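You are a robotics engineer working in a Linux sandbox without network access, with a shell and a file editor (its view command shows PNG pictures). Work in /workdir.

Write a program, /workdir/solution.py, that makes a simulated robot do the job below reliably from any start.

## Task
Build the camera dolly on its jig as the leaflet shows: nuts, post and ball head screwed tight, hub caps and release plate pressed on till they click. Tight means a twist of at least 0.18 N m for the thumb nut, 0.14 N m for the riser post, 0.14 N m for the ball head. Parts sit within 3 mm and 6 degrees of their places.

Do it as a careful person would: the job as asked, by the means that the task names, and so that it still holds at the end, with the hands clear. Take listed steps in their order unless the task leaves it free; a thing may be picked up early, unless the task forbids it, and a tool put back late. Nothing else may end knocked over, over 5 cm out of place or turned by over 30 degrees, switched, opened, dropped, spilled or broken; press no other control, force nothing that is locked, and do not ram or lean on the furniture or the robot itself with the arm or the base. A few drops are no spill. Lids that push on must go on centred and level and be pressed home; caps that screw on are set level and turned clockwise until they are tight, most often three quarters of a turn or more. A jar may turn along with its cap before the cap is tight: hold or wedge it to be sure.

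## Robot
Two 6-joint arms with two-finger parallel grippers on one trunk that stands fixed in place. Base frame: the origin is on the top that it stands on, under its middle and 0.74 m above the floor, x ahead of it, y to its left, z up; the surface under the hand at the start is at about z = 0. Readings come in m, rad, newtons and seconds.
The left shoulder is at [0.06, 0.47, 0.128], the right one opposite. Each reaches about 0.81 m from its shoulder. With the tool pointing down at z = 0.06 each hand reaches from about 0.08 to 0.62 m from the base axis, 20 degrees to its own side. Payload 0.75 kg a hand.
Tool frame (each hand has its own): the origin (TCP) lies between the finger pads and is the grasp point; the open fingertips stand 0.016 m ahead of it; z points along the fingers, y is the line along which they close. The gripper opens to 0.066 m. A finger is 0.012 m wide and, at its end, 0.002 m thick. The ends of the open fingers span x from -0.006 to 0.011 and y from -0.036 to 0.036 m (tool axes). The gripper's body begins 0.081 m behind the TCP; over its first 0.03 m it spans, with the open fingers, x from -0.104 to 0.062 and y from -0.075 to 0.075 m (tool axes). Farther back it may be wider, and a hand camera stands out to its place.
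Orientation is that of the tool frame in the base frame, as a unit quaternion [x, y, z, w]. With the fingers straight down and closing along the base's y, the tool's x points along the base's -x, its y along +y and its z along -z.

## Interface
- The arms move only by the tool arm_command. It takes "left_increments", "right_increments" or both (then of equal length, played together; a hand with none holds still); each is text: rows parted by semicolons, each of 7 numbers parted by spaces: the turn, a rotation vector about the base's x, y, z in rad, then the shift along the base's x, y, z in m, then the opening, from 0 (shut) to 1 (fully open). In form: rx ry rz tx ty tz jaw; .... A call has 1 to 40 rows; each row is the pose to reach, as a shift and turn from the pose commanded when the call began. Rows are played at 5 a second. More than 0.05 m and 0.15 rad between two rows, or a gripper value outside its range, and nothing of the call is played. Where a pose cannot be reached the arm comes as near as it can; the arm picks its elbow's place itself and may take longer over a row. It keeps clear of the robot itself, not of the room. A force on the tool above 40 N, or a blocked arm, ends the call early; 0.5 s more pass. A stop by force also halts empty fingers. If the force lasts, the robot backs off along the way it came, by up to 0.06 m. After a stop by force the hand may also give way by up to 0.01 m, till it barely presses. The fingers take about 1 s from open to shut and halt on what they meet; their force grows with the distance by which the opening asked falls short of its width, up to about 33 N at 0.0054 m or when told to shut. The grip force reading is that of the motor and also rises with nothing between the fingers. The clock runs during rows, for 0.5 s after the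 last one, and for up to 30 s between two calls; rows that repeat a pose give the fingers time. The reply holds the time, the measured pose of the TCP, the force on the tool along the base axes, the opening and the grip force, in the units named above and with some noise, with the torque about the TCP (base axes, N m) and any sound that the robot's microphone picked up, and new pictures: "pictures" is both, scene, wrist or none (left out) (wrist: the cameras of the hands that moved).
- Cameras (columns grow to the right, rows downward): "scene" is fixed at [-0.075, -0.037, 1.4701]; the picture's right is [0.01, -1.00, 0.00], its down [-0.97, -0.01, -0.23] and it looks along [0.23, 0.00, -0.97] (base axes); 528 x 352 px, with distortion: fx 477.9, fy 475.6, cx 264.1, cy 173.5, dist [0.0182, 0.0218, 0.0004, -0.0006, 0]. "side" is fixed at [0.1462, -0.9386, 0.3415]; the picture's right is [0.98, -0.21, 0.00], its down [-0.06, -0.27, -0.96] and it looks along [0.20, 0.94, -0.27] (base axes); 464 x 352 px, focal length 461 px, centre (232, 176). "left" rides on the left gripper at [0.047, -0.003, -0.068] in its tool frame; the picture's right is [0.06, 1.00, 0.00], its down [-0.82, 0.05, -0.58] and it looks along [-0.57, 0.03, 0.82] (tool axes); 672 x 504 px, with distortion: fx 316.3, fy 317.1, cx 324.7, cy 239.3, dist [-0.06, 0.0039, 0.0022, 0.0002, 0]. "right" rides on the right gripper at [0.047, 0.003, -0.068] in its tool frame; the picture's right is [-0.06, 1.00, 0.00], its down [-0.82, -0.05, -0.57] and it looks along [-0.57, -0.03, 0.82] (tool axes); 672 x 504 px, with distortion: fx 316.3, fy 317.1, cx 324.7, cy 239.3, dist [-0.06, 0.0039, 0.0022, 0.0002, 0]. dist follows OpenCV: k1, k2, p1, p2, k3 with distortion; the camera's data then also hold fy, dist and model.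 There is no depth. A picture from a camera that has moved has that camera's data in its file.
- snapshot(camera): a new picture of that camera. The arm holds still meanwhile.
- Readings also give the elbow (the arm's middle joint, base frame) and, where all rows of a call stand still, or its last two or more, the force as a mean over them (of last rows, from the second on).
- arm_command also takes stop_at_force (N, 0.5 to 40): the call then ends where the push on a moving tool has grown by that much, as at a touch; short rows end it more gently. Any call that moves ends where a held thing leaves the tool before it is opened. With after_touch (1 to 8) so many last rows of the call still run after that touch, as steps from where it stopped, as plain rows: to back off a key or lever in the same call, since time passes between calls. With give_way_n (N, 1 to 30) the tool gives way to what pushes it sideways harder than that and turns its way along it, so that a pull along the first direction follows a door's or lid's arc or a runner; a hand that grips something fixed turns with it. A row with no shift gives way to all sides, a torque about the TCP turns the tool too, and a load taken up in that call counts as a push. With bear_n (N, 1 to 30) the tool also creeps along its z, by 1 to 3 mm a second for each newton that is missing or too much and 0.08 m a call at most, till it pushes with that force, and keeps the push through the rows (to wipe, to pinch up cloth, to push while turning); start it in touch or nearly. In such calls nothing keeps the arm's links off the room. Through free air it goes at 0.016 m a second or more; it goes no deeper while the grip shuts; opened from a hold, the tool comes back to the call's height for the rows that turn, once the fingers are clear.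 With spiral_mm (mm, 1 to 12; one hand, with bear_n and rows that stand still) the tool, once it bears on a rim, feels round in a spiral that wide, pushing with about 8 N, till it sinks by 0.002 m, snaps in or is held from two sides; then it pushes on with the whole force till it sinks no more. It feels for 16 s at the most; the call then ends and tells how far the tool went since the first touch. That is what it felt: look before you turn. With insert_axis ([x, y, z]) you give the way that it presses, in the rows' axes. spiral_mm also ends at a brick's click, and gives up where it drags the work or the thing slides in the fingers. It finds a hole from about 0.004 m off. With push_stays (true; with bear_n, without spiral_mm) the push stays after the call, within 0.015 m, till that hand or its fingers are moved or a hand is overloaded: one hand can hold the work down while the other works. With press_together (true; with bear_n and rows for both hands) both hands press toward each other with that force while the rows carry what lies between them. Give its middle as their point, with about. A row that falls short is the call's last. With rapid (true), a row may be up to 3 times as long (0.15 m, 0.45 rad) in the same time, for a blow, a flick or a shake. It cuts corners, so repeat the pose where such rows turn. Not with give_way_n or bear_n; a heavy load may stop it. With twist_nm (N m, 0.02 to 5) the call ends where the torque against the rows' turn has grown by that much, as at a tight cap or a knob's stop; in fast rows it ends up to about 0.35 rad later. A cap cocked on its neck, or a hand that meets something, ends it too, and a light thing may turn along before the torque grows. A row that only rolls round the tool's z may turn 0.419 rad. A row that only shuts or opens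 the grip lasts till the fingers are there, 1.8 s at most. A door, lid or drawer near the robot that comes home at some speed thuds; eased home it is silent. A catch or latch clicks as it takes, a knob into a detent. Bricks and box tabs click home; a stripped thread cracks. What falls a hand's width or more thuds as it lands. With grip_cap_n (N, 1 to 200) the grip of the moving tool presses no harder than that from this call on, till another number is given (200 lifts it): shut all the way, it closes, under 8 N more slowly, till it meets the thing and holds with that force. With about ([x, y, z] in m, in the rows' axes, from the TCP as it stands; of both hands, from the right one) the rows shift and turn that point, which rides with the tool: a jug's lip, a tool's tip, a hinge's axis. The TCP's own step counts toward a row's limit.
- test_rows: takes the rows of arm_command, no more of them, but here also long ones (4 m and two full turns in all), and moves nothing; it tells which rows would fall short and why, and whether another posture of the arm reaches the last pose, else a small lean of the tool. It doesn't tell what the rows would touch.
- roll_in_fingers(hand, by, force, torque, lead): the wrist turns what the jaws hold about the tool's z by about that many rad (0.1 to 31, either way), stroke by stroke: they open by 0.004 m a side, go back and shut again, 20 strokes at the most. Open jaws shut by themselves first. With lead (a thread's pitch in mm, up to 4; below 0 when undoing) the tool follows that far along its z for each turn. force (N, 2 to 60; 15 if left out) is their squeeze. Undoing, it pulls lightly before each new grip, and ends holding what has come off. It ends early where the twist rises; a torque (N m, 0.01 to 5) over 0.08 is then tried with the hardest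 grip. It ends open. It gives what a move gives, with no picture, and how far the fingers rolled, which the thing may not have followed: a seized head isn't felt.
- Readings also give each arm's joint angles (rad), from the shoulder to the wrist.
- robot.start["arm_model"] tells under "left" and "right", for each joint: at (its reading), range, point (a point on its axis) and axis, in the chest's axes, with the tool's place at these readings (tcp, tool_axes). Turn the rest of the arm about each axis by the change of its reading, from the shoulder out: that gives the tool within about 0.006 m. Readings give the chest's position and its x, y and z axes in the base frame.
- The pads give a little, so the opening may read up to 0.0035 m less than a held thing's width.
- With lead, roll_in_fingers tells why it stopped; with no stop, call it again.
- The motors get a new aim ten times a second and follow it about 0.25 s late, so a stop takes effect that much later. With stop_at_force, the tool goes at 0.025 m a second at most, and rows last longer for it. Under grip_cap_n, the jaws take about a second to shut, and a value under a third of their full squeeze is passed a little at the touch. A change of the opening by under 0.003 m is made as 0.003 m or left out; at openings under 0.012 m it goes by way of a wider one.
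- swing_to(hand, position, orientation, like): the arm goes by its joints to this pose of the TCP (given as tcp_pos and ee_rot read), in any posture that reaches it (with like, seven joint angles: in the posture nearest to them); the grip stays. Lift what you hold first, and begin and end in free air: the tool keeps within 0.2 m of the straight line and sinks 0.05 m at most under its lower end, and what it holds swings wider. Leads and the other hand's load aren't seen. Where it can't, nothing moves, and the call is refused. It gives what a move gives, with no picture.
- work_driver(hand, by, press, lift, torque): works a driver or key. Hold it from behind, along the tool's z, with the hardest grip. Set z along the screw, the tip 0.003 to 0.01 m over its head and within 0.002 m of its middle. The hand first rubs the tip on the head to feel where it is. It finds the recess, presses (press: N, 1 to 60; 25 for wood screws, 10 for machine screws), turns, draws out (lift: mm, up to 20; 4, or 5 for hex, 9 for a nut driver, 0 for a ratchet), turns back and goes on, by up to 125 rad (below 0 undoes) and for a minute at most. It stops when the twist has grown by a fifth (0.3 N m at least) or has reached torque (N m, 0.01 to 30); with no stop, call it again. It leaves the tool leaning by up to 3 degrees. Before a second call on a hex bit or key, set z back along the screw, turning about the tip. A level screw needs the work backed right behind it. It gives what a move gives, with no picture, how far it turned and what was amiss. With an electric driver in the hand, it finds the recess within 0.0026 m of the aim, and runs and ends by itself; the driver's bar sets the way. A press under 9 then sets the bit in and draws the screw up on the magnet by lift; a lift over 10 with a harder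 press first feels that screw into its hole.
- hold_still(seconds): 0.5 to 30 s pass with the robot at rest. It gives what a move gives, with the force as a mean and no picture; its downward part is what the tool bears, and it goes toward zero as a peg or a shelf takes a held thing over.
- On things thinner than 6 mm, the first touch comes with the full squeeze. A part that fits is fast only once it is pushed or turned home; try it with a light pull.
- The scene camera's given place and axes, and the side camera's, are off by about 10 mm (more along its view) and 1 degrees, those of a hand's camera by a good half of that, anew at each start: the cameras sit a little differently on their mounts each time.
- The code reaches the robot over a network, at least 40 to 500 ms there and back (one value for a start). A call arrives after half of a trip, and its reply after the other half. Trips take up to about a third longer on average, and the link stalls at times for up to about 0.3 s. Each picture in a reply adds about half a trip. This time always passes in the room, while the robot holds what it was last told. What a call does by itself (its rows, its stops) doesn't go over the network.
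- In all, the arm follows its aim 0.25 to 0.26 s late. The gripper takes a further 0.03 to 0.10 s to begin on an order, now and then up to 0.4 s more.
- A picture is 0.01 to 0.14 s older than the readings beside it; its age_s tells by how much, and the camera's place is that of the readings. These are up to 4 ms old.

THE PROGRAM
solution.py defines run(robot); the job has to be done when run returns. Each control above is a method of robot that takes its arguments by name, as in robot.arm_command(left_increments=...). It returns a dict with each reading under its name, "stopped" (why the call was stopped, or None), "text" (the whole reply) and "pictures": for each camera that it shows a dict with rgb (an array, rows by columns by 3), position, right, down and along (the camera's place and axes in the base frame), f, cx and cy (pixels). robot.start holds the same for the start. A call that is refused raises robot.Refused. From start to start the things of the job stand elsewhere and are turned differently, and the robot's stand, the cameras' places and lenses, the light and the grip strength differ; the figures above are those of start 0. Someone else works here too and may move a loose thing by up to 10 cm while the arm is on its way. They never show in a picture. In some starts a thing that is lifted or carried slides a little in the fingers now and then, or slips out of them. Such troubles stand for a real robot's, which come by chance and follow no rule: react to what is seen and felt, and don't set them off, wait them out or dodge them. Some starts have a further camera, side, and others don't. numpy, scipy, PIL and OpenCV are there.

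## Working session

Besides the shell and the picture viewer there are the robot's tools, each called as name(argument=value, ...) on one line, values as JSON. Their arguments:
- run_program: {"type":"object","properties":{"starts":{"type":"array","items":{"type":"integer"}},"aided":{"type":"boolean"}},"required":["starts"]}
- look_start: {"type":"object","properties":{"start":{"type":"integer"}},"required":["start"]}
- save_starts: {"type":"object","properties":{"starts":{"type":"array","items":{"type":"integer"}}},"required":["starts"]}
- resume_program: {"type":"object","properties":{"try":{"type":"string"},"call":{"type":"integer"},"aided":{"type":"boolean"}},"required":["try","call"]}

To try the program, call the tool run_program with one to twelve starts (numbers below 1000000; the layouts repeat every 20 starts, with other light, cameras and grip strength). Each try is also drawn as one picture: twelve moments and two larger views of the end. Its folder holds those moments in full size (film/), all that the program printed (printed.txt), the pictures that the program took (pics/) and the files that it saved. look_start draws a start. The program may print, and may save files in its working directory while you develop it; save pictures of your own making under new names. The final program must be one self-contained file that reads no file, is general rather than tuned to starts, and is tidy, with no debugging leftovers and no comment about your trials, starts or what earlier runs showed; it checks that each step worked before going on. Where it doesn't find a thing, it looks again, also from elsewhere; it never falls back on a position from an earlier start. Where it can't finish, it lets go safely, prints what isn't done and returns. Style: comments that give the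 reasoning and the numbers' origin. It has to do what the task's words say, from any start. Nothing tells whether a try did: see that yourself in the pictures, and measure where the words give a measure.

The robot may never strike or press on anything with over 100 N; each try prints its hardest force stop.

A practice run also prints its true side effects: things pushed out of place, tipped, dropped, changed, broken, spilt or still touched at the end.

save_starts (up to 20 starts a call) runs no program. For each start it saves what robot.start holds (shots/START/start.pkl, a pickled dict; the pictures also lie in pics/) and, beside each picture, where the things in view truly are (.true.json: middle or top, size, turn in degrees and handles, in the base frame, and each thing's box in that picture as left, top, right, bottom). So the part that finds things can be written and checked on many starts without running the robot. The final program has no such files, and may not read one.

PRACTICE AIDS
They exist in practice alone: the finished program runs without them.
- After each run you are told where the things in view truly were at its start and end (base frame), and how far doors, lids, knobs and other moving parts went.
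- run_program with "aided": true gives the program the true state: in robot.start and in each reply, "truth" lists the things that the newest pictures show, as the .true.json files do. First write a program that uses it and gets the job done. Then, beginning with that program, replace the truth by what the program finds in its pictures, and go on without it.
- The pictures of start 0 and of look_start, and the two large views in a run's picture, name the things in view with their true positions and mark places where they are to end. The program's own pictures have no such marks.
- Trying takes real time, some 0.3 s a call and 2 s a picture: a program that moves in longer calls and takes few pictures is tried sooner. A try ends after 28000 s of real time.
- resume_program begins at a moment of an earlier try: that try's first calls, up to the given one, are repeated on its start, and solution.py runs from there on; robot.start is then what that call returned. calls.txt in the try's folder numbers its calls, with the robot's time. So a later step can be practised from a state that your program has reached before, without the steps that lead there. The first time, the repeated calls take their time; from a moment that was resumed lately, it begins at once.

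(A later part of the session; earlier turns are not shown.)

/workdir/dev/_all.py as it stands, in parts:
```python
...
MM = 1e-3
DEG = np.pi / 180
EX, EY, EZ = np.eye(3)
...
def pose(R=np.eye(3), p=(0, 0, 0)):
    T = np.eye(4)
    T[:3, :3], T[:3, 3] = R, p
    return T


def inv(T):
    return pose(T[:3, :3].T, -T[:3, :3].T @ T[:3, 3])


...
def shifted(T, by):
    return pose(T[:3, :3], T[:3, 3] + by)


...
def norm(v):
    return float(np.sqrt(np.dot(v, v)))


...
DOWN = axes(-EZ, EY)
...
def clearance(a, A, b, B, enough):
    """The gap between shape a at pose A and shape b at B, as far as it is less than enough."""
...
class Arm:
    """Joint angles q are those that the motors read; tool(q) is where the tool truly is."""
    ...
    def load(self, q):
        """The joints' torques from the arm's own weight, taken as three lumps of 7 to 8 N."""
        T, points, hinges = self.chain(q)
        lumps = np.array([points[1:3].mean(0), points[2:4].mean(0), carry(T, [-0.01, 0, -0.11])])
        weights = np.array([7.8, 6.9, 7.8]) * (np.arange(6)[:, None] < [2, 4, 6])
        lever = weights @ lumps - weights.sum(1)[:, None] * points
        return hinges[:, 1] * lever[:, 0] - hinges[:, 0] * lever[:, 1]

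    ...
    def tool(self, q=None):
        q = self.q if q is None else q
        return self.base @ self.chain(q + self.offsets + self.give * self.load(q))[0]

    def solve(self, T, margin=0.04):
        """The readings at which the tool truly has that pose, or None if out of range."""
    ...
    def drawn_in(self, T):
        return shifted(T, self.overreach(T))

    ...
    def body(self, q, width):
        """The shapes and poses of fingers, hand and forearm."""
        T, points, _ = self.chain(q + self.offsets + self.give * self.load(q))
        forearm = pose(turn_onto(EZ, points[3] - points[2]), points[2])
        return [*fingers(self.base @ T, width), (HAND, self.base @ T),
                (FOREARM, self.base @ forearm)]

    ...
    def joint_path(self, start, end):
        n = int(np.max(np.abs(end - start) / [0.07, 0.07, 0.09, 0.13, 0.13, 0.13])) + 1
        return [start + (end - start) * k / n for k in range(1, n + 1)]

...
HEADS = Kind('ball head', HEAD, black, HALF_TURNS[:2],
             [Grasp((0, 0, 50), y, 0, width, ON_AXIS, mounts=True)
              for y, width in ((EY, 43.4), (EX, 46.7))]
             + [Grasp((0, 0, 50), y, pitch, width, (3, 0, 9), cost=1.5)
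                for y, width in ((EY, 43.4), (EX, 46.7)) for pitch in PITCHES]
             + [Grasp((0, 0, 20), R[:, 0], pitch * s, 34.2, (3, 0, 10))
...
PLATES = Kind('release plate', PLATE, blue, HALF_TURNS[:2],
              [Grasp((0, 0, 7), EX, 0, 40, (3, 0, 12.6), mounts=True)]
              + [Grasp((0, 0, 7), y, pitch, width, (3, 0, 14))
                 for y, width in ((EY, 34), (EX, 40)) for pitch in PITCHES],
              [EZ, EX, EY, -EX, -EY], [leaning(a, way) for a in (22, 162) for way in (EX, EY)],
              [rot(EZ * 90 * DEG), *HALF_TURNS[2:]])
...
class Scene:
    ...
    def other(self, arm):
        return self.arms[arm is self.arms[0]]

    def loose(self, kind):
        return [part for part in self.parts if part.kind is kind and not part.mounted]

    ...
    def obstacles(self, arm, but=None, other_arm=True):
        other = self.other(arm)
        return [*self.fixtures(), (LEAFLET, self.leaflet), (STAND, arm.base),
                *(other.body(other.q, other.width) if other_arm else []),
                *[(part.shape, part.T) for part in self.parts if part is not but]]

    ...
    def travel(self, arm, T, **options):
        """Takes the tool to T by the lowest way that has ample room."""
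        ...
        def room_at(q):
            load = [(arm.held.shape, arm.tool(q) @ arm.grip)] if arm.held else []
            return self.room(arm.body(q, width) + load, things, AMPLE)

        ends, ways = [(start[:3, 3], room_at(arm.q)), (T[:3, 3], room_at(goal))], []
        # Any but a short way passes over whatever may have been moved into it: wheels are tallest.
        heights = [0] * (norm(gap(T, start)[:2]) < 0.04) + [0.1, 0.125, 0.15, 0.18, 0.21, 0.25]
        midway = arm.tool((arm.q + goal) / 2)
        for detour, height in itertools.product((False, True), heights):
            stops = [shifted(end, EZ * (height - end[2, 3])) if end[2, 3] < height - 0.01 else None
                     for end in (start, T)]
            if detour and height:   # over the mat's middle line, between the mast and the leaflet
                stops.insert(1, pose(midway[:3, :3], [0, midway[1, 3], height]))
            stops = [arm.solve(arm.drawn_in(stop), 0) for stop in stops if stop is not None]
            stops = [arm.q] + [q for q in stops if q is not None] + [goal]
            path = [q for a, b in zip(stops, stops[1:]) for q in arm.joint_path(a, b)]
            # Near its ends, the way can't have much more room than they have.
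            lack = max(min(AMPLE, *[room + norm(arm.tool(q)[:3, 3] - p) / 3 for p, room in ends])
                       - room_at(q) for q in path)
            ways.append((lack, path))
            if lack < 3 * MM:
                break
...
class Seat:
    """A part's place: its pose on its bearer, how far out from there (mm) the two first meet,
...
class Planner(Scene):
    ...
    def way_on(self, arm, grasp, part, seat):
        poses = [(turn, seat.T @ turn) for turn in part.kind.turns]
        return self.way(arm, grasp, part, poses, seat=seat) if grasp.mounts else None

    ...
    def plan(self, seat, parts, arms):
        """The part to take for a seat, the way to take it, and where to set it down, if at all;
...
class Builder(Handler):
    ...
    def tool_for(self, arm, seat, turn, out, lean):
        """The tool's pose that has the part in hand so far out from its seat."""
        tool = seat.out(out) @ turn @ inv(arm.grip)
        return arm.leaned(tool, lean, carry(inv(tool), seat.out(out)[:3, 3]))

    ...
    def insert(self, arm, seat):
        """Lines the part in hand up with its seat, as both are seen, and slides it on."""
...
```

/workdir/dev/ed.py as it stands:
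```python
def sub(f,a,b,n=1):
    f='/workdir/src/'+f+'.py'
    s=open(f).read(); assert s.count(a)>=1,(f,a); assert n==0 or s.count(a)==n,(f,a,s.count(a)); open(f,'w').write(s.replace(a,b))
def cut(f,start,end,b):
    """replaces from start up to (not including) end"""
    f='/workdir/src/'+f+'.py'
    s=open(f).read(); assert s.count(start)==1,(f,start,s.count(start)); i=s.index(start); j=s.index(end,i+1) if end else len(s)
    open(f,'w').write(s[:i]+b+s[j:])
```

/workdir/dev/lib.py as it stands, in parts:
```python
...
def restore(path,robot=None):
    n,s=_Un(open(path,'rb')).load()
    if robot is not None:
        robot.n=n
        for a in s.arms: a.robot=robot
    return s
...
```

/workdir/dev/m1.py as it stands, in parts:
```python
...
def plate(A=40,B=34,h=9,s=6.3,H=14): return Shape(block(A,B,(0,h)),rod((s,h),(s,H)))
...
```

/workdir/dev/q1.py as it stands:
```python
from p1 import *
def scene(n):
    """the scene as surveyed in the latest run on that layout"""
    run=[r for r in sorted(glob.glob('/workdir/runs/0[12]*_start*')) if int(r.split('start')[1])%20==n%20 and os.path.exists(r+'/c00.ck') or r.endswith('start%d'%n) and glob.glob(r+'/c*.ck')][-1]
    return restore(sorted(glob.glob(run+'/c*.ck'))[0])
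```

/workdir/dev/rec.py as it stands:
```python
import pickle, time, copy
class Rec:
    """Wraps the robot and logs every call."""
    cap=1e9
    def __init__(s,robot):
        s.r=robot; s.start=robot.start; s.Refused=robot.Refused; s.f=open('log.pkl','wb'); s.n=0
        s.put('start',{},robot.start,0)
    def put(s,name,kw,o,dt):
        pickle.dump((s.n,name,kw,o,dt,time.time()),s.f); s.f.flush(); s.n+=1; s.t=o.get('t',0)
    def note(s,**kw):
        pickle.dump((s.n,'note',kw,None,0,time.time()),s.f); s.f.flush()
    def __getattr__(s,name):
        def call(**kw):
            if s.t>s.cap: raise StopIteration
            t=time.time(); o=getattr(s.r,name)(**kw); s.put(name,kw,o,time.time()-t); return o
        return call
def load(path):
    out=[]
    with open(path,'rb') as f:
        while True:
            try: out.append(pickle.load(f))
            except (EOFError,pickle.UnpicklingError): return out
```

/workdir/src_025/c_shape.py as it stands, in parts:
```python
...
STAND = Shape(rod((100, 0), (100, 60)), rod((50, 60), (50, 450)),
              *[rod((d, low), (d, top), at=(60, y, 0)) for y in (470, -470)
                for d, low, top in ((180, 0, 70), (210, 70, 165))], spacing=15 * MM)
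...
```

```bash
cd /workdir; sed -n 855,920p runs/023_start1/trace.txt; cat src/e_arm.py
```

```text
[644 1332]    w 47.5 [-0.63 -1.28  0.20] [-2.40  2.40 -0.50] -0.02
[646 1335]   stroke -1.77 to 0.43 twist 0.05 spun 17.1 False [0.20 2.40 2.60] w 47.5 out 0.3
[648 1340]    stop stopped in row 16 (left hand): the torque grew by the amount asked; the commanded pose is now the measured one
[649 1341]   stroke 0.44 to 1.84 twist -0.05 spun 18.5 True [ 3.60 -4.90  2.00] w 47.5 out -0.2
[651 1343]    tighten 1.876 lag 0.014 twist 0.17
[652 1344]    tighten 1.925 lag 0.015 twist 0.15
[653 1346]    tighten 1.974 lag 0.016 twist 0.20
[654 1346]    tighten 2.021 lag 0.019 twist 0.25
[655 1347]    tighten 2.070 lag 0.020 twist 0.25
[655 1347]    square 1.6
[658 1352]    view left 2009 True [-0.24 -0.28  0.14  0.51 -0.33  0.42] 
[658 1352] == checkpoint c14 call 658
[658 1352] plan release plate 0 -2.2 left pick 0.7 slack 5.0 tilt 0 [-172.49 -102.40    7.28] None
[659 1356]    view left 1979 True [-0.04 -0.19  0.37 -0.60 -2.38  0.45] 
[659 1356]    twin 66.9 45.7
[659 1356]   track release plate 0.74 0.73 [ 0.01 -0.27 -0.08 -2.76 -0.51 -2.17] tilt 0.1
[660 1359]    settle [-0.29 -0.81  2.12]
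[662 1361]    settle [0.10 0.03 0.09]
[663 1362]   grabbed w 38.7 of 40.0 [0.29 0.36 0.12 3.81 0.00 0.19] [-0.70  0.70  0.40]
[664 1364] TROUBLE there is no clear way
[665 1366] TROUBLE there is no clear way
[666 1369] TROUBLE there is no clear way
[668 1377]    view left 2796 True [-0.16  0.13  0.11  0.09 -0.17  0.92] 
[668 1377]   track release plate 0.70 0.70 [  0.30   0.14   0.80 -10.13  11.84  -4.30] tilt 1.0
[668 1377]   track release plate 0.69 0.69 [  0.33   0.19   1.42 -18.98  26.36  -5.58] tilt 1.9
[668 1377]    grip [  0.70   0.14  -0.73   1.28 -15.56   4.19]
[671 1382]   down [ 0.43 -0.70  0.55 -1.96 -1.57  1.50] [ 0.60 -0.10  9.50]
[674 1386]    view left 2932 True [-0.17 -0.01 -0.20 -0.16  0.31 -0.15] 
[674 1386]    twin 62.8 38.0
[674 1386]   track release plate 0.73 0.72 [ 0.57 -0.72  0.05 -0.44  0.35  1.71] tilt 0.0
[675 1390]    view left 1415 True [-0.37 -0.19 -0.03 -0.40 -1.08 -0.06] 
[676 1394]    view left 2024 True [-0.22 -0.23 -0.14  0.81 -0.17  0.73] 
[676 1394]   deck first 0.68 others []
[676 1394]   deck 0.68 298 [-0.58 -0.76 -0.01  0.09 -0.09 -9.90]
[676 1394]    twin -0.6 -0.6
[676 1394]   track riser post 0.44 0.44 [-0.04 -0.94  0.00 -0.00 -0.01  0.52] tilt 0.0
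[676 1394]    twin 96.0 6.2
[676 1394]   track ball head 0.60 0.60 [ 0.09  1.52  0.08  0.06 -0.10  3.91] tilt 0.0
[676 1394] plan release plate 0 0.2 left pick 0.1 slack 5.0 tilt 0 [-41.43 114.28  18.20] None
[677 1399]    view left 2020 True [-0.09  0.08  0.11  0.62 -0.06 -0.54] 
[677 1399]    twin 64.8 44.7
[677 1399]   track release plate 0.74 0.73 [-0.05 -0.06 -0.02  0.23  0.20  2.67] tilt 0.0
[679 1402]    settle [-0.46 -0.41  0.98]
[680 1404]   grabbed w 38.7 of 40.0 [-0.72 -0.48  0.98 -4.59 -1.97  4.20] [-0.20 -1.00  0.00]
[682 1411]    view left 2067 True [-0.23 -0.09 -0.02  0.53 -0.11 -1.43] 
[682 1411]   track release plate 0.75 0.75 [ 0.01  0.16  0.30  1.81 -9.96 -1.67] tilt 0.6
[682 1411]   track release plate 0.74 0.74 [ -0.02   0.16   0.38   2.08 -10.51  -1.44] tilt 0.7
[682 1411]    grip [ 1.03  0.12  0.65 -1.66 -9.98  1.67]
[682 1411]   deck first 0.59 others []
[682 1411]   deck 0.59 49 [ -0.57  -0.05   0.01  -0.01   0.01 -13.63]
[682 1411]    twin 1.2 1.2
[682 1411]   track riser post 0.49 0.49 [ 0.99  0.61  0.00 -0.00  0.00  0.26] tilt 0.0
[682 1411]    twin 36.9 6.2
[682 1411]   track ball head 0.64 0.64 [-0.29  0.94  0.01 -0.04  0.05  5.75] tilt 0.0
[684 1415]   pushed to 1.5 [-0.34  0.14  3.03] 0.4 [  5.90 -10.10   2.60]
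[686 1418]    view left 2993 True [-0.09 -0.23 -0.03  0.71 -0.13  0.80] 
[686 1418]   deck first 0.67 others []
[686 1418]   deck 0.67 44 [ -1.56   0.07   0.00  -0.02  -0.07 -13.58]
[686 1418]    twin 1.1 1.1
[686 1418]   track riser post 0.48 0.48 [ 0.47 -0.23  0.00  0.00  0.00 -0.42] tilt 0.0
[686 1418]    twin 27.5 7.6
[686 1418]   track ball head 0.54 0.54 [ 0.07  1.30  0.02 -0.00  0.10 11.55] tilt 0.0
[686 1418]    twin 101.5 0.8
[686 1418]   track release plate 0.84 0.84 [  0.33   0.08   3.85  -6.99 -37.69 -17.79] tilt 2.2
[686 1418]    twin 101.9 0.7
[686 1418]   track release plate 0.84 0.84 [  0.31   0.09   0.93  -8.01 -36.62 -16.87] tilt 2.1


# ---------------------------------------------------------------------------------------------
# An arm: kinematics, self-calibration and motion
# ---------------------------------------------------------------------------------------------

class Trouble(Exception):
    """A step didn't work out."""


OPEN = 66 * MM
PAD = np.array([0, 0, 12]) * MM
# The camera's nominal place on the tool, as given for the left hand; the right is its mirror.
CAMERA_AXES = np.array([[0.0595, -0.8167, -0.574], [0.9982, 0.0487, 0.0345], [0, -0.575, 0.818]])
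CAMERA_AT = np.array([47, -3, -68.4]) * MM
# Each motor stops short of its aim by its friction, and sags under its load (rad per N m).
# Measured on moves through free air; the shoulder's friction grows with its load.
FRICTION = np.array([2.8, 7, 8.5, 2, 4.5, 6]) * 1e-3
FRICTION_PER_LOAD = np.array([0, 1.7, 0, 0, 0, 0]) * 1e-3
SAG = np.array([0, 3.7, 2.2, 18, 18, 0]) * 1e-3
COMPLIANCE = np.array([6.3, 4.1, 3.1, 18, 18, 77]) * 1e-3     # how far a motor lags for each N m
# What calibration finds, with its spread beforehand: six joint offsets, six joints' give under
# load, the camera's shift and turn on the tool, and the base's shift and turn on the mat.
CALIBRATION_SPREAD = np.r_[[0.012] * 3, [0.04] * 3, 1e-4, 1e-3, 2e-3, 6e-3, 6e-3, 3e-3,
                           [5 * MM] * 3, [0.4 * DEG] * 3, 0.06, 0.06, 1 * MM, 2e-3, 2e-3, 0.05]
MODEL_ERROR = np.r_[[0.35 * MM] * 3, [0.08 * DEG] * 3]      # what the calibrated model leaves


class Arm:
    """Joint angles q are those that the motors read; tool(q) is where the tool truly is."""

    def __init__(self, robot, name):
        self.robot, self.name = robot, name
        self.side = 1 if name == 'left' else -1
        model, joints = robot.start['arm_model'][name], [0, 1, 3, 4, 5, 6]
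        points = np.array(model['point'])
        self.shoulder = points[1] + robot.start['chest position']
        self.upper, self.fore = norm(points[3] - points[1]), norm(points[5] - points[3])
        self.hand = norm(model['tcp'] - points[5])
        reach = points[3] - points[1]
        self.crook = np.arctan2(norm(reach[:2]), reach[2]) - model['at'][1]
        self.sense = np.array([-self.side, 1, 1, -self.side, 1, -self.side])
        self.limits = np.array(model['range'])[joints]
        mirror = np.diag([1, self.side, 1])
        u, _, vt = np.linalg.svd(mirror @ CAMERA_AXES @ np.diag([self.side, 1, 1]))
        self.nominal_camera = pose(u @ vt, mirror @ CAMERA_AT)
        self.gain = colour_gain(robot.start['pictures'][name]['rgb'])
        # Until the mat has been seen, take it to lie under the hands' starting height.
        self.first_guess = np.zeros(24)
        self.first_guess[18] = -robot.start[name + '_tcp_pos'][0]
        self.set_calibration(self.first_guess.copy())
        self.cov = np.diag(CALIBRATION_SPREAD ** 2)
        self.sightings = []
        self.jaw, self.clicked = OPEN, False
        self.held = self.grasp = self.grip = None   # a part, how it was taken, its pose in the tool
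        self.take(robot.start)
        self.aim, self.increments = self.q.copy(), 0    # and the calls since it was set outright

    # -- kinematics ---------------------------------------------------------------------------

    def chain(self, q):
        """The tool's pose in the base frame, and each joint's point and axis."""
        a = q * self.sense
        R0 = rot(EZ * a[0])
        elbow = self.shoulder + R0 @ rot(EY * (a[1] + self.crook))[:, 2] * self.upper
        R2 = R0 @ rot(EY * (a[1] + a[2]))
        wrist = elbow + R2[:, 2] * self.fore
        R3 = R2 @ rot(EZ * a[3])
        R5 = R3 @ rot(EY * a[4]) @ rot(EZ * a[5])
        points = np.array([self.shoulder, self.shoulder, elbow, wrist, wrist, wrist])
        hinges = np.array([EZ, R0[:, 1], R0[:, 1], R2[:, 2], R3[:, 1], R5[:, 2]])
        return pose(R5, wrist + R5[:, 2] * self.hand), points, hinges * self.sense[:, None]

    def unchain(self, T):
        """The joint angles (elbow up, wrist bent down) of a pose in the base frame, or None."""
        W = T[:3, 3] - T[:3, 2] * self.hand - self.shoulder
        c = (W @ W - self.upper ** 2 - self.fore ** 2) / (2 * self.upper * self.fore)
        if abs(c) > 1:
            return None
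        bend = np.arccos(c)
        lean = (np.arctan2(norm(W[:2]), W[2])
                - np.arctan2(self.fore * np.sin(bend), self.upper + self.fore * c))
        swing = np.arctan2(W[1], W[0])
        M = (rot(EZ * swing) @ rot(EY * (lean + bend))).T @ T[:3, :3]
        return self.sense * [swing, lean - self.crook, bend + self.crook,
                             np.arctan2(M[1, 2], M[0, 2]), np.arccos(np.clip(M[2, 2], -1, 1)),
                             np.arctan2(M[2, 1], -M[2, 0])]

    def load(self, q):
        """The joints' torques from the arm's own weight, taken as three lumps of 7 to 8 N."""
        T, points, hinges = self.chain(q)
        lumps = np.array([points[1:3].mean(0), points[2:4].mean(0), carry(T, [-0.01, 0, -0.11])])
        weights = np.array([7.8, 6.9, 7.8]) * (np.arange(6)[:, None] < [2, 4, 6])
        lever = weights @ lumps - weights.sum(1)[:, None] * points
        return hinges[:, 1] * lever[:, 0] - hinges[:, 0] * lever[:, 1]

    def set_calibration(self, x):
        self.calibration = x
        self.offsets, self.give = x[:6], x[6:12]
        self.camera = nudged(self.nominal_camera, x[12:18])
        self.base = self.foot = nudged(np.eye(4), x[18:])

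    def tool(self, q=None):
        q = self.q if q is None else q
        return self.base @ self.chain(q + self.offsets + self.give * self.load(q))[0]

    def solve(self, T, margin=0.04):
        """The readings at which the tool truly has that pose, or None if out of range."""
        q = self.unchain(inv(self.base) @ T)
        if q is None:
            return None
        q = q - self.offsets
        q = q - self.give * self.load(q)
        ok = np.all((q > self.limits[:, 0] + margin) & (q < self.limits[:, 1] - margin))
        # A straight elbow or wrist would leave the motors' way in doubt.
        return q if ok and q[2] > self.crook + 0.1 and q[4] > 0.25 else None

    def roll(self, q):
        """The wrist's angle about the tool's z: clockwise, seen from behind the fingers."""
        return q[5] * self.sense[5]

    def overreach(self, T):
        """The level shift that the wrist would need for the elbow to keep a bend of 0.5 rad.
        Straighter than that, half a millimetre in the aim moves the hand by several in height."""
        W = T[:3, 3] - T[:3, 2] * self.hand - carry(self.base, self.shoulder)
        span = np.sqrt(max(((self.upper + self.fore) * np.cos(0.25)) ** 2 - W[2] ** 2, 0))
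        return unit(W * [1, 1, 0]) * min(span - norm(W[:2]), 0)

    def drawn_in(self, T):
        return shifted(T, self.overreach(T))

    def leaned(self, T, most=12 * DEG, pivot=PAD):
        """T leaned about a point of the tool as far as the arm's reach calls for, or may be."""
        pivot = carry(T, pivot)
        lever = T[:3, 3] - T[:3, 2] * self.hand - pivot
        turn = np.cross(lever, self.overreach(T)) / (lever @ lever)
        R = rot(unit(turn) * min(norm(turn), most))
        return pose(R, pivot - R @ pivot) @ T

    def body(self, q, width):
        """The shapes and poses of fingers, hand and forearm."""
        T, points, _ = self.chain(q + self.offsets + self.give * self.load(q))
        forearm = pose(turn_onto(EZ, points[3] - points[2]), points[2])
        return [*fingers(self.base @ T, width), (HAND, self.base @ T),
                (FOREARM, self.base @ forearm)]

    # -- calibration --------------------------------------------------------------------------

    def camera_model(self, q):
        """The camera's pose at these readings and its slope by the calibration values."""
        load = self.load(q)
        T, points, hinges = self.chain(q + self.offsets + self.give * load)
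        T, points, hinges = self.foot @ T, carry(self.foot, points), hinges @ self.foot[:3, :3].T
        C = T @ self.camera
        J = np.zeros((6, 24))
        J[:, :6] = np.r_[np.cross(hinges, C[:3, 3] - points).T, hinges.T]
        J[:, 6:12] = J[:, :6] * load
        J[:3, 12:15] = J[3:, 15:18] = T[:3, :3]
        J[:, 18:] = np.eye(6)
        J[:3, 21:] = -skew(C[:3, 3] - self.foot[:3, 3])
        return C, J

    def calibrate(self):
        for _ in range(3 if len(self.sightings) < 8 else 1):
            H = np.diag(CALIBRATION_SPREAD ** -2)
            b = H @ (self.first_guess - self.calibration)
            for q, seen, weight in self.sightings:
                C, J = self.camera_model(q)
                H, b = H + J.T @ weight @ J, b + J.T @ weight @ gap(seen, C)
            self.cov = np.linalg.inv(H)
            self.set_calibration(self.calibration + self.cov @ b)

    def locate(self, view, free):
        """Finds where in the mat's frame a view was taken. One taken with the arm free of
        contact also adds to the calibration. If the view shows that the mat has been pushed
        along the bench, this returns how the bench has moved in the mat's frame."""
        expected, J = self.camera_model(view.q)
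        cov = J @ self.cov @ J.T + np.diag((MODEL_ERROR * (1.5 if free else 6)) ** 2)
        lines, slid = view.grid_points(), None
        info = view.place(lines, expected, cov)
        if info is None and free and len(self.sightings) > 5:
            slip = np.eye(6)[:, [0, 1, 5]]
            slip[:3, 2] = np.cross(EZ, expected[:3, 3])
            slip = slip * [4 * MM, 5 * MM, 1 * DEG]
            if view.place(lines, expected, cov + slip @ slip.T) is not None:
                R = rot(EZ * gap(view.T, expected)[5])
                slid = pose(R, (view.T[:3, 3] - R @ expected[:3, 3]) * [1, 1, 0])
        elif info is not None and free:
            if np.linalg.eigvalsh(info * np.outer(MODEL_ERROR, MODEL_ERROR))[0] > 0.1:
                weight = np.linalg.inv(np.linalg.inv(info) + np.diag(MODEL_ERROR ** 2))
                self.sightings.append((view.q, view.T, weight))
                self.calibrate()
        trace('   view', self.name, lines and len(lines[0]), view.on_grid, gap(view.T, expected) * 1e3, 'SLID' * (slid is not None))
        view.tool = view.T @ inv(self.camera)
        # What the calibration leaves unexplained holds for the moves near this view too.
        self.base = shifted(self.base, gap(view.tool, self.tool(view.q))[:3])
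        return slid

    def move_base(self, by):
        self.sightings = [(q, by @ seen, weight) for q, seen, weight in self.sightings]
        for x in (self.first_guess, self.calibration):
            x[18:] = gap(by @ nudged(np.eye(4), x[18:]), np.eye(4))
        self.set_calibration(self.calibration)

    # -- readings and motion ------------------------------------------------------------------

    def take(self, reply):
        """Notes a reply's readings. The angles come in steps of 1.5 mrad and the TCP to 0.1 mm,
        so the TCP sharpens them."""
        get = lambda what: reply[f'{self.name}_{what}']
        q = np.delete(get('joint angles'), 2)
        T, points, hinges = self.chain(q)
        J = np.cross(hinges, T[:3, 3] - points).T
        self.q = q + J.T @ np.linalg.solve(J @ J.T + 0.015 * np.eye(3), get('tcp_pos') - T[:3, 3])
        self.width, self.force = get('gripper_width'), np.array(get('contact_force'))
        self.reply, self.fresh = reply, (reply.get('pictures') or {}).get(self.name)
        self.twist = -T[:3, 2] @ get('moment')      # what the wrist spends on turning clockwise
        self.clicked |= any(line.startswith('heard') and ('snap' in line or 'click' in line)
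                            for line in reply.get('text', '').splitlines())
        if self.held:
            self.held.T = self.tool() @ self.grip

    def call(self, control, **arguments):
        try:
            self.take(getattr(self.robot, control)(**arguments))
        except self.robot.Refused as refusal:
            raise Trouble(f'the {self.name} arm refused a move: {refusal}') from None

    def view(self):
        """The picture that came with the last reply, or else a new one."""
        if self.fresh is None:
            self.play([self.aim], picture=True)
        view, self.fresh = View(self.fresh, self.gain), None
        view.arm, view.q, view.width = self, self.q, self.width
        return view

    def aim_for(self, q, heading):
        """The motors' aim that brings them to q while they turn the ways given (-1 to 1)."""
        load = self.load(q)
        friction = FRICTION + FRICTION_PER_LOAD * np.abs(load)
        return q - SAG * load + heading * friction

    def aim_to_push(self, force):
        """The motors' aim at which the pads, if held up where they are, push with that force.
        The arm is far stiffer some ways than others, so this isn't simply ahead of them."""
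        T, points, hinges = self.chain(self.q)
        torques = np.cross(hinges, carry(T, PAD) - points) @ (force @ self.base[:3, :3])
        return self.aim_for(self.q, 0) + COMPLIANCE * torques

    def drift(self, point, direction):
        """How far a point of the tool that is held up slides aside for each metre by which the
        aim lies beyond it in that direction: by up to two thirds of that, in some postures."""
        _, points, hinges = self.chain(self.q)
        J = np.cross(hinges @ self.base[:3, :3].T, point - carry(self.base, points))
        give = J.T @ (COMPLIANCE * (J @ direction))
        return direction - give / (give @ direction)

    def rows(self, aims):
        """The argument of arm_command that leads the motors through these aims."""
        steps = [gap(self.chain(aim)[0], self.chain(self.aim)[0]) for aim in aims]
        return {self.name + '_increments': ';'.join(
            ' '.join('%.6f' % v for v in (*step[3:], *step[:3], self.jaw / OPEN))
            for step in steps)}

    def arrive(self, aim):
        """Notes the end of a call that led to that aim. Returns why it stopped short, if so."""
        self.aim, self.increments = aim, self.increments + 1
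        note(self)
        stop = self.reply['stopped'] or ('out of reach' in self.reply['text'] and 'no reach')
        if stop:
            trace('   stop', stop)
            self.resync()
        return stop

    def play(self, aims, picture=False, **options):
        """Sends the motors through these aims, a row each. Returns why they stopped, if so."""
        for first in range(0, len(aims), 40):
            batch = aims[first:first + 40]
            self.call('arm_command', **self.rows(batch), **options,
                      pictures='wrist' if picture and first + 40 >= len(aims) else 'none')
            stop = self.arrive(batch[-1])
            if stop:
                return stop
        return None

    def expect(self, stop):
        if stop:
            raise Trouble(f'the {self.name} arm was stopped: {stop}')

    def swing(self, aim):
        """Sets the motors' aim outright, which rows (being increments) cannot."""
        T = self.chain(aim)[0]
        self.call('swing_to', hand=self.name, position=T[:3, 3].tolist(),
                  orientation=Rotation.from_matrix(T[:3, :3]).as_quat().tolist(),
                  like=np.insert(aim, 2, 0).tolist())
        self.aim, self.increments = aim, 0

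    def resync(self):
        self.swing(self.aim_for(self.q, 0))

    def true_up(self):
        """Each call's increments are carried out about half a millimetre off, and that adds up.
        So fine moves start from an aim that was set outright not long before."""
        if self.increments > 2:
            with contextlib.suppress(Trouble):
                self.swing(self.aim)

    def aims_along(self, path):
        """Aims for a path of readings, with each motor led by its friction. A motor makes up
        about half of its lag in a row, so it turns back later than the path does."""
        aims, heading, at = [], np.zeros(6), self.q
        for q in path:
            step = (q - at) / 2
            heading, at = np.clip(heading + step / 0.4e-3, -1, 1), at + step
            aims.append(self.aim_for(q, heading))
        return aims

    def follow(self, path, picture=False, **options):
        """A picture is older than its readings, so the arm first comes to rest for it."""
        aims, rows, last = self.aims_along(path), [], self.aim
        for aim in aims:
            step = gap(self.chain(aim)[0], self.chain(last)[0])
            n = int(max(norm(step[:3]) / 0.046, norm(step[3:]) / 0.14)) + 1
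            rows += [last + (aim - last) * k / n for k in range(1, n + 1)]
            last = aim
        return self.play(rows + [last] * 2 * picture, picture, **options)

    def slide(self, *legs, **options):
        """Goes straight from pose to pose. A leg is a pose and the most that a row may shift."""
        self.true_up()
        path, start = [], self.tool()
        for end, step in legs:
            way = gap(end, start)
            n = int(max(norm(way[:3]) / step, norm(way[3:]) / (6 * step))) + 1
            path += [self.solve(nudged(start, way * k / n)) for k in range(1, n + 1)]
            start = end
        if any(q is None for q in path) or np.abs(np.diff([self.q, *path], axis=0)).max() > 0.6:
            raise Trouble('a straight move is out of reach')
        self.expect(self.follow(path, **options))

    def set_jaw(self, width, **options):
        """Works the fingers. The aim is put where the arm is, lest it creep on meanwhile."""
        self.jaw = min(width, OPEN)
        self.expect(self.play([self.aim_for(self.q, 0)] * 4, **options))

    def roll_to(self, angle, rate, **options):
        """Rolls the wrist by at most rate a row. The rows do nothing else: only then may they be
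        quick, and only then does a stop on torque watch the roll."""
        by = angle - self.roll(self.aim)
        n = int(abs(by) / rate - 1e-6) + 1
        return self.play([self.aim + np.eye(6)[5] * self.sense[5] * by * k / n
                          for k in range(1, n + 1)], **options)

    def joint_path(self, start, end):
        n = int(np.max(np.abs(end - start) / [0.07, 0.07, 0.09, 0.13, 0.13, 0.13])) + 1
        return [start + (end - start) * k / n for k in range(1, n + 1)]

    def settle(self, T, across, along):
        """Corrects the pads' place if it is off by more than given across the fingers or along
        them. This spares the elbow, which sticks."""
        share = np.array([1, 1, 0.3, 1, 1, 0])
        for _ in range(4):
            miss = carry(T, PAD) - carry(self.tool(), PAD)
            trace('   settle', -miss * 1e3)
            if norm(miss @ T[:3, :2]) < across and abs(miss @ T[:3, 2]) < along:
                return
            self.true_up()
            miss = carry(T, PAD) - carry(self.tool(), PAD)
            tool, points, hinges = self.chain(self.q)
            J = np.cross(hinges, carry(tool, PAD) - points).T * share
            step = share * (J.T @ np.linalg.solve(J @ J.T + 1e-3 * np.eye(3), miss))
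            self.expect(self.follow([self.q + step] * 2))
```

```bash
cd /workdir/dev; cat > r2.py <<'EOF'
from lib import *
import lib
s=restore('/workdir/runs/023_start1/c14.ck')
log=load('/workdir/runs/023_start1/log.pkl') if os.path.exists('/workdir/runs/023_start1/log.pkl') else None
print(log is None)
a=s.arms[0]; plate=s.loose(PLATES)[0]; head=[p for p in s.parts if p.kind is HEADS][0]
seat=Seat(PLATES, head, pose(p=EZ * 52.5 * MM), 5.5, 4.5)
part,way,place=s.plan(seat,[plate],s.arms)
print(way.arm.name,way.tool,place)
o=s.other(a); print('other',o.tool()[:3,3]); 
o.q=o.solve(pose(DOWN,[0,-0.33,0.17]))
a.q=a.solve(shifted(way.tool,EZ*28*MM)); a.held,a.grasp,a.grip=plate,way.grasp,inv(way.grasp.T); a.width=38.7*MM; a.jaw=0
w=s.way_on(a,a.grasp,plate,seat)
T=s.tool_for(a,seat,w.turn,seat.entry+14*MM,12*DEG)
print('from',a.q,'to',a.solve(T),T[:3,3])
things=s.obstacles(a,plate)
names={id(v):k for k,v in vars(lib).items() if isinstance(v,Shape)}
def who(q):
    movers=a.body(q,a.width)+[(plate.shape,a.tool(q)@a.grip)]
    r=min((clearance(sh,Tm,*th,0.03),names.get(id(sh),'finger'),names.get(id(th[0]),'?')) for sh,Tm in movers for th in things)
    return '%.1f %s %s'%(r[0]*1e3,r[1],r[2])
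print(who(a.q),who(a.solve(T)))
jp=Arm.joint_path
def follow(path,**k):
    print('FOLLOW',len(path))
a.follow=follow
for h in (0.1,0.15,0.18,0.21,0.25):
  for detour in (0,1):
    start=a.tool(); goal=a.solve(T); midway=a.tool((a.q+goal)/2)
    stops=[shifted(end, EZ * (h - end[2, 3])) if end[2, 3] < h - 0.01 else None for end in (start, T)]
    if detour: stops.insert(1, pose(midway[:3, :3], [0, midway[1, 3], h]))
    stops=[a.solve(a.drawn_in(x),0) for x in stops if x is not None]
    print(h,detour,[x is not None for x in stops])
    stops=[a.q]+[q for q in stops if q is not None]+[goal]
    path=[q for x,y in zip(stops,stops[1:]) for q in a.joint_path(x,y)]
    print('   ',min((float(who(q).split()[0]),who(q),tuple(np.round(a.tool(q)[:3,3]*1e3))) for q in path))
try: s.travel(a,T)
except Trouble as e: print(e)
EOF
python3 r2.py
```

```text
True
left [[ 0.66 -0.76 -0.00 -0.17]
 [-0.76 -0.66  0.00 -0.10]
 [-0.00 -0.00 -1.00  0.02]
 [ 0.00  0.00  0.00  1.00]] None
other [-0.00 -0.33  0.17]
from [ 1.45  0.79  0.94 -0.01  1.35 -2.57] to [ 1.07  0.56  0.93 -0.02  1.58  1.06] [ 0.00 -0.00  0.17]
14.1 HAND STAND 15.5 PLATE HEAD
0.1 0 [True]
    (0.8, '0.8 PLATE HEAD', (np.float64(-36.0), np.float64(-32.0), np.float64(155.0)))
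0.1 1 [True, True]
    (-4.0, '-4.0 PLATE HEAD', (np.float64(3.0), np.float64(-22.0), np.float64(150.0)))
0.15 0 [True]
    (9.9, '9.9 PLATE HEAD', (np.float64(-43.0), np.float64(-34.0), np.float64(166.0)))
0.15 1 [True, True]
    (-3.5, '-3.5 PLATE HEAD', (np.float64(-8.0), np.float64(-41.0), np.float64(152.0)))
0.18 0 [True]
    (8.6, '8.6 HAND STAND', (np.float64(-170.0), np.float64(-77.0), np.float64(180.0)))
0.18 1 [True, True]
    (9.5, '9.5 HAND STAND', (np.float64(-177.0), np.float64(-79.0), np.float64(180.0)))
0.21 0 [True, True]
    (7.1, '7.1 HAND STAND', (np.float64(-172.0), np.float64(-63.0), np.float64(210.0)))
0.21 1 [True, True, True]
    (9.4, '9.4 HAND STAND', (np.float64(-177.0), np.float64(-78.0), np.float64(170.0)))
0.25 0 [True, True]
    (6.8, '6.8 HAND STAND', (np.float64(-162.0), np.float64(-37.0), np.float64(250.0)))
0.25 1 [True, True, True]
    (9.4, '9.4 HAND STAND', (np.float64(-177.0), np.float64(-81.0), np.float64(151.0)))
there is no clear way
```

```bash
cd /workdir/dev; cat > /tmp/e2.py <<'EOF'
from ed import *
sub('g_scene','''        for detour, height in itertools.product((False, True), heights):
''','''        for via, height in itertools.product((None, midway, start), heights):
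''')
sub('g_scene','''            if detour and height:   # over the mat's middle line, between the mast and the leaflet
                stops.insert(1, pose(midway[:3, :3], [0, midway[1, 3], height]))
''','''            # A detour leads over the mat's middle line, between the mast and the leaflet. The hand
            # gets there half turned or, if it has no room to turn before, as it started.
            if via is not None and height:
                stops.insert(1, pose(via[:3, :3], [0, midway[1, 3], height]))
''')
EOF
PYTHONPATH=. python3 /tmp/e2.py; python3 r2.py | tail -2
```

```text
    (9.4, '9.4 HAND STAND', (np.float64(-177.0), np.float64(-81.0), np.float64(151.0)))
there is no clear way
```

```bash
cd /workdir/dev; cat > r3.py <<'EOF'
exec(open('r2.py').read().split('for h in (0.1')[0])
start=a.tool(); goal=a.solve(T); midway=a.tool((a.q+goal)/2)
print(midway[:3,3], STAND.low, STAND.high, a.base[:3,3])
for h in (0.1,0.125,0.15,0.18,0.21,0.25):
  for y in (midway[1,3],start[1,3]):
    stops=[shifted(end, EZ * (h - end[2, 3])) if end[2, 3] < h - 0.01 else None for end in (start, T)]
    stops.insert(1, pose(start[:3, :3], [0, y, h]))
    stops=[a.solve(a.drawn_in(x),0) for x in stops if x is not None]
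    ok=[x is not None for x in stops]
    stops=[a.q]+[q for q in stops if q is not None]+[goal]
    path=[q for x,y in zip(stops,stops[1:]) for q in a.joint_path(x,y)]
    print(h,ok,' | '.join(who(q)+' %d'%(norm(a.tool(q)[:3,3]-start[:3,3])*1e3) for q in path if float(who(q).split()[0])<25)[:600])
EOF
python3 r3.py; grep -n "STAND" -A6 ../src/c_shape.py | head -40
```

```text
True
left [[ 0.66 -0.76 -0.00 -0.17]
 [-0.76 -0.66  0.00 -0.10]
 [-0.00 -0.00 -1.00  0.02]
 [ 0.00  0.00  0.00  1.00]] None
other [-0.00 -0.33  0.17]
from [ 1.45  0.79  0.94 -0.01  1.35 -2.57] to [ 1.07  0.56  0.93 -0.02  1.58  1.06] [ 0.00 -0.00  0.17]
14.1 HAND STAND 15.5 PLATE HEAD
[-0.08 -0.06  0.11] [-0.05 -0.58  0.00] [0.17 0.58 0.45] [-0.30 -0.02  0.00]
0.1 [True, True] 14.7 HAND STAND 26 | 14.3 HAND STAND 52 | 15.9 PLATE WHEEL 88 | 5.3 PLATE WHEEL 118 | 4.0 finger HEAD 151 | -3.7 finger HEAD 185 | -6.2 finger HEAD 187 | -8.0 finger HEAD 188 | -8.3 finger HEAD 189 | -8.4 finger HEAD 191 | -7.9 finger HEAD 192 | -6.2 finger HEAD 194 | -4.4 finger HEAD 196 | -3.6 finger HEAD 197 | -3.1 finger HEAD 199 | -3.2 finger HEAD 200 | -2.9 finger HEAD 202 | -6.3 PLATE HEAD 204 | -4.2 PLATE HEAD 205 | -3.0 finger HEAD 207 | -3.3 finger HEAD 209 | -3.5 finger HEAD 210 | -3.5 PLATE HEAD 212 | -3.3 PLATE HEAD 214 | -2.7 finger HEAD 216 | -4.5 PLATE HEAD 217 | -4.3 PLATE HEA
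0.1 [True, True] 14.7 HAND STAND 26 | 14.3 HAND STAND 52 | 19.2 PLATE WHEEL 83 | 6.6 PLATE WHEEL 110 | 7.4 finger HEAD 140 | -1.0 finger HEAD 171 | -2.4 finger HEAD 172 | -3.9 finger HEAD 174 | -5.9 finger HEAD 176 | -6.1 finger HEAD 178 | -6.5 finger HEAD 181 | -7.2 finger HEAD 183 | -6.7 finger HEAD 185 | -6.4 finger HEAD 187 | -5.8 finger HEAD 189 | -5.2 finger HEAD 191 | -4.6 finger HEAD 193 | -4.7 finger HEAD 195 | -4.3 finger HEAD 197 | -4.3 finger HEAD 200 | -3.2 finger HEAD 202 | -1.9 finger HEAD 204 | -3.5 PLATE HEAD 206 | -3.3 PLATE HEAD 208 | -2.8 PLATE HEAD 211 | -4.5 PLATE HEAD 213 | -4.3 PLATE HE
0.125 [True, True] 15.2 HAND STAND 25 | 15.3 HAND STAND 51 | 14.5 HAND STAND 77 | 7.8 finger HEAD 161 | -0.6 finger HEAD 192 | -2.5 finger HEAD 194 | -5.1 finger HEAD 195 | -4.9 finger HEAD 196 | -4.4 finger HEAD 198 | -3.8 finger HEAD 199 | -2.6 finger HEAD 201 | -2.7 finger HEAD 202 | -2.9 finger HEAD 204 | -2.9 finger HEAD 205 | -3.5 PLATE HEAD 206 | -4.0 PLATE HEAD 208 | -2.9 PLATE HEAD 209 | -2.8 finger HEAD 211 | -3.9 PLATE HEAD 212 | -4.3 PLATE HEAD 214 | -4.2 PLATE HEAD 215 | -4.4 PLATE HEAD 217 | -3.1 PLATE HEAD 218 | -1.6 PLATE HEAD 220 | -0.1 PLATE HEAD 221 | 1.4 PLATE HEAD 223 | 2.8 PLATE HEAD 224 | 
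0.125 [True, True] 15.2 HAND STAND 25 | 15.3 HAND STAND 51 | 14.5 HAND STAND 77 | 12.0 finger HEAD 150 | 3.0 finger HEAD 178 | 0.9 finger HEAD 180 | -1.2 finger HEAD 182 | -1.5 finger HEAD 184 | -2.2 finger HEAD 186 | -3.1 finger HEAD 188 | -3.9 finger HEAD 190 | -3.7 finger HEAD 192 | -2.9 finger HEAD 194 | -1.9 PLATE HEAD 196 | -3.5 PLATE HEAD 198 | -4.0 PLATE HEAD 199 | -2.9 PLATE HEAD 201 | -2.8 finger HEAD 203 | -3.9 PLATE HEAD 205 | -4.3 PLATE HEAD 207 | -4.2 PLATE HEAD 209 | -4.5 PLATE HEAD 211 | -3.0 PLATE HEAD 213 | -1.5 PLATE HEAD 215 | -0.1 PLATE HEAD 217 | 1.4 PLATE HEAD 219 | 2.8 PLATE HEAD 221 | 4.
0.15 [True, True] 14.4 HAND STAND 34 | 13.2 HAND STAND 68 | 11.1 HAND STAND 102 | 11.7 PLATE HEAD 173 | -2.5 PLATE HEAD 202 | -4.3 PLATE HEAD 203 | -3.7 PLATE HEAD 205 | -2.9 PLATE HEAD 206 | -2.2 PLATE HEAD 207 | -1.4 PLATE HEAD 208 | -0.6 PLATE HEAD 209 | -1.0 PLATE HEAD 210 | -0.2 PLATE HEAD 212 | 0.5 PLATE HEAD 213 | 1.3 PLATE HEAD 214 | 2.0 PLATE HEAD 215 | 2.8 PLATE HEAD 216 | 3.4 PLATE HEAD 217 | 4.2 PLATE HEAD 219 | 4.9 PLATE HEAD 220 | 5.6 PLATE HEAD 221 | 6.3 PLATE HEAD 222 | 7.0 PLATE HEAD 223 | 7.7 PLATE HEAD 224 | 8.4 PLATE HEAD 225 | 9.1 PLATE HEAD 227 | 9.7 PLATE HEAD 228 | 10.4 PLATE HEAD 229 | 
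0.15 [True, True] 14.4 HAND STAND 34 | 13.2 HAND STAND 68 | 11.1 HAND STAND 102 | 14.8 finger HEAD 164 | 1.8 PLATE HEAD 190 | -0.3 PLATE HEAD 191 | -0.9 PLATE HEAD 193 | -0.1 PLATE HEAD 194 | 0.7 PLATE HEAD 196 | 0.0 PLATE HEAD 198 | -0.6 PLATE HEAD 199 | 0.2 PLATE HEAD 201 | 0.9 PLATE HEAD 202 | 0.5 PLATE HEAD 204 | 1.3 PLATE HEAD 205 | 2.0 PLATE HEAD 207 | 2.8 PLATE HEAD 209 | 3.5 PLATE HEAD 210 | 4.2 PLATE HEAD 212 | 4.9 PLATE HEAD 213 | 5.6 PLATE HEAD 215 | 6.3 PLATE HEAD 216 | 7.0 PLATE HEAD 218 | 7.7 PLATE HEAD 219 | 8.4 PLATE HEAD 221 | 9.1 PLATE HEAD 223 | 9.7 PLATE HEAD 224 | 10.4 PLATE HEAD 226 | 11.1
0.18 [True, True] 13.0 HAND STAND 44 | 10.7 HAND STAND 89 | 9.5 HAND STAND 133 | 23.4 PLATE HEAD 192 | 23.3 PLATE HEAD 218 | 23.1 PLATE HEAD 219 | 22.9 PLATE HEAD 219 | 22.7 PLATE HEAD 220 | 22.5 PLATE HEAD 221 | 22.3 PLATE HEAD 221 | 22.1 PLATE HEAD 222 | 21.9 PLATE HEAD 223 | 21.6 PLATE HEAD 223 | 21.4 PLATE HEAD 224 | 21.2 PLATE HEAD 225 | 21.0 PLATE HEAD 225 | 20.7 PLATE HEAD 226 | 20.5 PLATE HEAD 226 | 20.2 PLATE HEAD 227 | 20.0 PLATE HEAD 228 | 19.7 PLATE HEAD 228 | 19.5 PLATE HEAD 229 | 19.2 PLATE HEAD 230 | 19.0 PLATE HEAD 230 | 18.7 PLATE HEAD 231 | 18.4 PLATE HEAD 231 | 18.1 PLATE HEAD 232 | 17.9 PLAT
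0.18 [True, True] 13.0 HAND STAND 44 | 10.7 HAND STAND 89 | 9.5 HAND STAND 133 | 23.4 PLATE HEAD 184 | 23.4 PLATE HEAD 207 | 23.2 PLATE HEAD 208 | 23.0 PLATE HEAD 209 | 22.8 PLATE HEAD 210 | 22.6 PLATE HEAD 211 | 22.3 PLATE HEAD 212 | 22.1 PLATE HEAD 213 | 21.9 PLATE HEAD 214 | 21.7 PLATE HEAD 215 | 21.4 PLATE HEAD 216 | 21.2 PLATE HEAD 217 | 21.0 PLATE HEAD 218 | 20.7 PLATE HEAD 219 | 20.5 PLATE HEAD 220 | 20.2 PLATE HEAD 221 | 20.0 PLATE HEAD 222 | 19.7 PLATE HEAD 223 | 19.5 PLATE HEAD 224 | 19.2 PLATE HEAD 225 | 19.0 PLATE HEAD 226 | 18.7 PLATE HEAD 227 | 18.4 PLATE HEAD 228 | 18.1 PLATE HEAD 229 | 17.9 PLAT
0.21 [True, True, True] 12.4 HAND STAND 41 | 10.3 HAND STAND 82 | 9.4 HAND STAND 124 | 13.4 HAND STAND 166 | 15.5 PLATE HEAD 238
0.21 [True, True, True] 12.4 HAND STAND 41 | 10.3 HAND STAND 82 | 9.4 HAND STAND 124 | 13.4 HAND STAND 166 | 15.5 PLATE HEAD 238
0.25 [True, True, True] 11.2 HAND STAND 52 | 9.4 HAND STAND 105 | 13.9 HAND STAND 158 | 15.5 PLATE HEAD 238
0.25 [True, True, True] 11.2 HAND STAND 52 | 9.4 HAND STAND 105 | 13.9 HAND STAND 158 | 15.5 PLATE HEAD 238
132:STAND = Shape(rod((100, 0), (100, 60)), rod((50, 60), (50, 450)),
133-              *[rod((d, low), (d, top), at=(60, y, 0)) for y in (470, -470)
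134-                for d, low, top in ((180, 0, 70), (210, 70, 165))], spacing=15 * MM)
135-
136-
137-def finger(side):
138-    """A shut finger in the tool's frame. Only its end is pad; behind that it falls back."""
```

```bash
cd /workdir/dev; cat > /tmp/e3.py <<'EOF'
from ed import *
sub('g_scene','''        for via, height in itertools.product((None, midway, start), heights):
''','''        for detour, height in itertools.product((False, True), heights):
''')
sub('g_scene','''            # A detour leads over the mat's middle line, between the mast and the leaflet. The hand
            # gets there half turned or, if it has no room to turn before, as it started.
            if via is not None and height:
                stops.insert(1, pose(via[:3, :3], [0, midway[1, 3], height]))
''','''            if detour and height:   # over the mat's middle line, between the mast and the leaflet
                stops.insert(1, pose(midway[:3, :3], [0, midway[1, 3], height]))
''')
EOF
PYTHONPATH=. python3 /tmp/e3.py; python3 mk.py /workdir/dev/final.py; diff final.py sol_025.py; cat d1.py; timeout 500 python3 d1.py 3 | tail -8
```

```text
undefined set() unused {'run'} unread attrs set()
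2344 lines
551,552c551
<     """The plate is blue. The tan of its pads, like that of glare on the bench, tells nothing. In
<     shade the pads are as dark as black things in the light, but redder."""
---
>     """The plate is blue. The tan of its pads, like that of glare on the bench, tells nothing."""
554,555c553
<     tan = above(-a, -0.45, 0.08) * np.maximum(above(a, -0.06, 0.06) * above(level, 60, 20),
<                                               above(a, 0.2, 0.06) * above(level, 28, 10))
---
>     tan = above(a, -0.06, 0.06) * above(-a, -0.45, 0.08) * above(level, 60, 20)
1101c1099
< Match = collections.namedtuple('Match', 'T score weight cover')
---
> Match = collections.namedtuple('Match', 'T score weight')
1106,1114d1103
< def bettered(best, others, margin, least=0.0):
<     """A fit, or the best of the others that score clearly higher. A pose that shows little of a
<     part (edge on, say) can score well on a piece of it, so a fair fit yields only to one that
<     covers about as much of the part's colour."""
<     cover = 0.9 * best.cover if best.score > FOUND else -np.inf
<     return max((f for f in others if f.score > max(best.score + margin, least) and f.cover > cover),
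<                key=lambda f: f.score, default=best)
< 
< 
1250c1239
<                      (edges - 0.3) * length * filled, pro)
---
>                      (edges - 0.3) * length * filled)
1388,1389c1377,1380
<             best = bettered(best, (self.match(kind, nudged(T, step), seen, cov + wider, blockers,
<                                               (16, 12, 8, 6, 4, 3, 2, 2)) for step in steps), 0.05)
---
>             other = max((self.match(kind, nudged(T, step), seen, cov + wider, blockers,
>                                     (16, 12, 8, 6, 4, 3, 2, 2)) for step in steps),
>                         key=lambda f: f.score)
>             best = other if other.score > best.score + 0.05 else best
1764c1755,1756
<         best = bettered(best, others, 0.08, 0.5)
---
>         other = max(others, key=lambda f: f.score)
>         best = other if other.score > max(best.score + 0.08, 0.5) else best
1767,1768c1759,1761
<             best = bettered(best, (self.sight(part, pose(S, pad - S @ pad) @ part.T, [view],
<                                               4 * slid @ slid.T) for S in swings), 0.12, 0.55)
---
>             other = max((self.sight(part, pose(S, pad - S @ pad) @ part.T, [view],
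>                                     4 * slid @ slid.T) for S in swings), key=lambda f: f.score)
>             best = other if other.score > max(best.score + 0.12, 0.55) else best
1894,1896c1887
<         # If spot after spot seems taken, what shows there is the part in hand.
<         if (made_out and len(self.avoided) < 4
<                 and (~greenish(cv2.medianBlur(view.rgb, 15))[y, x]).sum() > 8):
---
>         if made_out and (~greenish(cv2.medianBlur(view.rgb, 15))[y, x]).sum() > 8:
from q1 import *
from sim import Dry
import lib,os
os.makedirs('/tmp/dry',exist_ok=True); os.chdir('/tmp/dry')
n=int(sys.argv[1]); s0=scene(n); np.random.seed(n)
class D(Dry):
    def arm_command(s,**k):
        hs=[h for h in ('left','right') if h+'_increments' in k]
        for h in hs:
            o=Dry.arm_command(s,**{x:v for x,v in k.items() if 'incr' not in x or h in x}); a=[a for a in S.arms if a.name==h][0]
            o[h+'_gripper_width']=a.jaw if a.jaw else cur[0]
            o[h+'_moment']=[0,0,0.5*(a.jaw==0)*(np.random.rand()<0.7)]
        o['stopped']='the torque grew' if 'twist_nm' in k and k['twist_nm']<0.11 and np.random.rand()<0.7 else None
        o['text']='heard: snap' if S.seat and S.seat.kind in (CAPS,PLATES) and S.pressing and np.random.rand()<0.5 else ''
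        return o
cur=[0]
class B(Dev):
    seat=None; pressing=False
    def sight(s,p,T,*a,**k): return Match(T,0.8,10,100)
    def mount(s,seat,arms): s.seat=seat; return Dev.mount(s,seat,arms)
    def track_deck(s,v): pass
    def press(s,d):
        s.pressing=True; Dev.press(s,d); s.pressing=False
    def grab(s,part,way): cur[0]=way.grasp.width; return Dev.grab(s,part,way)
lib.greenish=lambda rgb: np.ones(rgb.shape[:2],bool)
View.grid_points=lambda s:None
lib.FRICTION[:]=0; lib.FRICTION_PER_LOAD[:]=0; lib.COMPLIANCE[:]*=0.1
r=begin(D(n)); S=B(r); S.parts=s0.parts; S.leaflet=s0.leaflet
for a,b in zip(S.arms,s0.arms): a.set_calibration(b.calibration); a.resync()
S.build(); S.withdraw(); print(r.t,r.n,time.process_time())
917.699999999998 512 21.768656879
```

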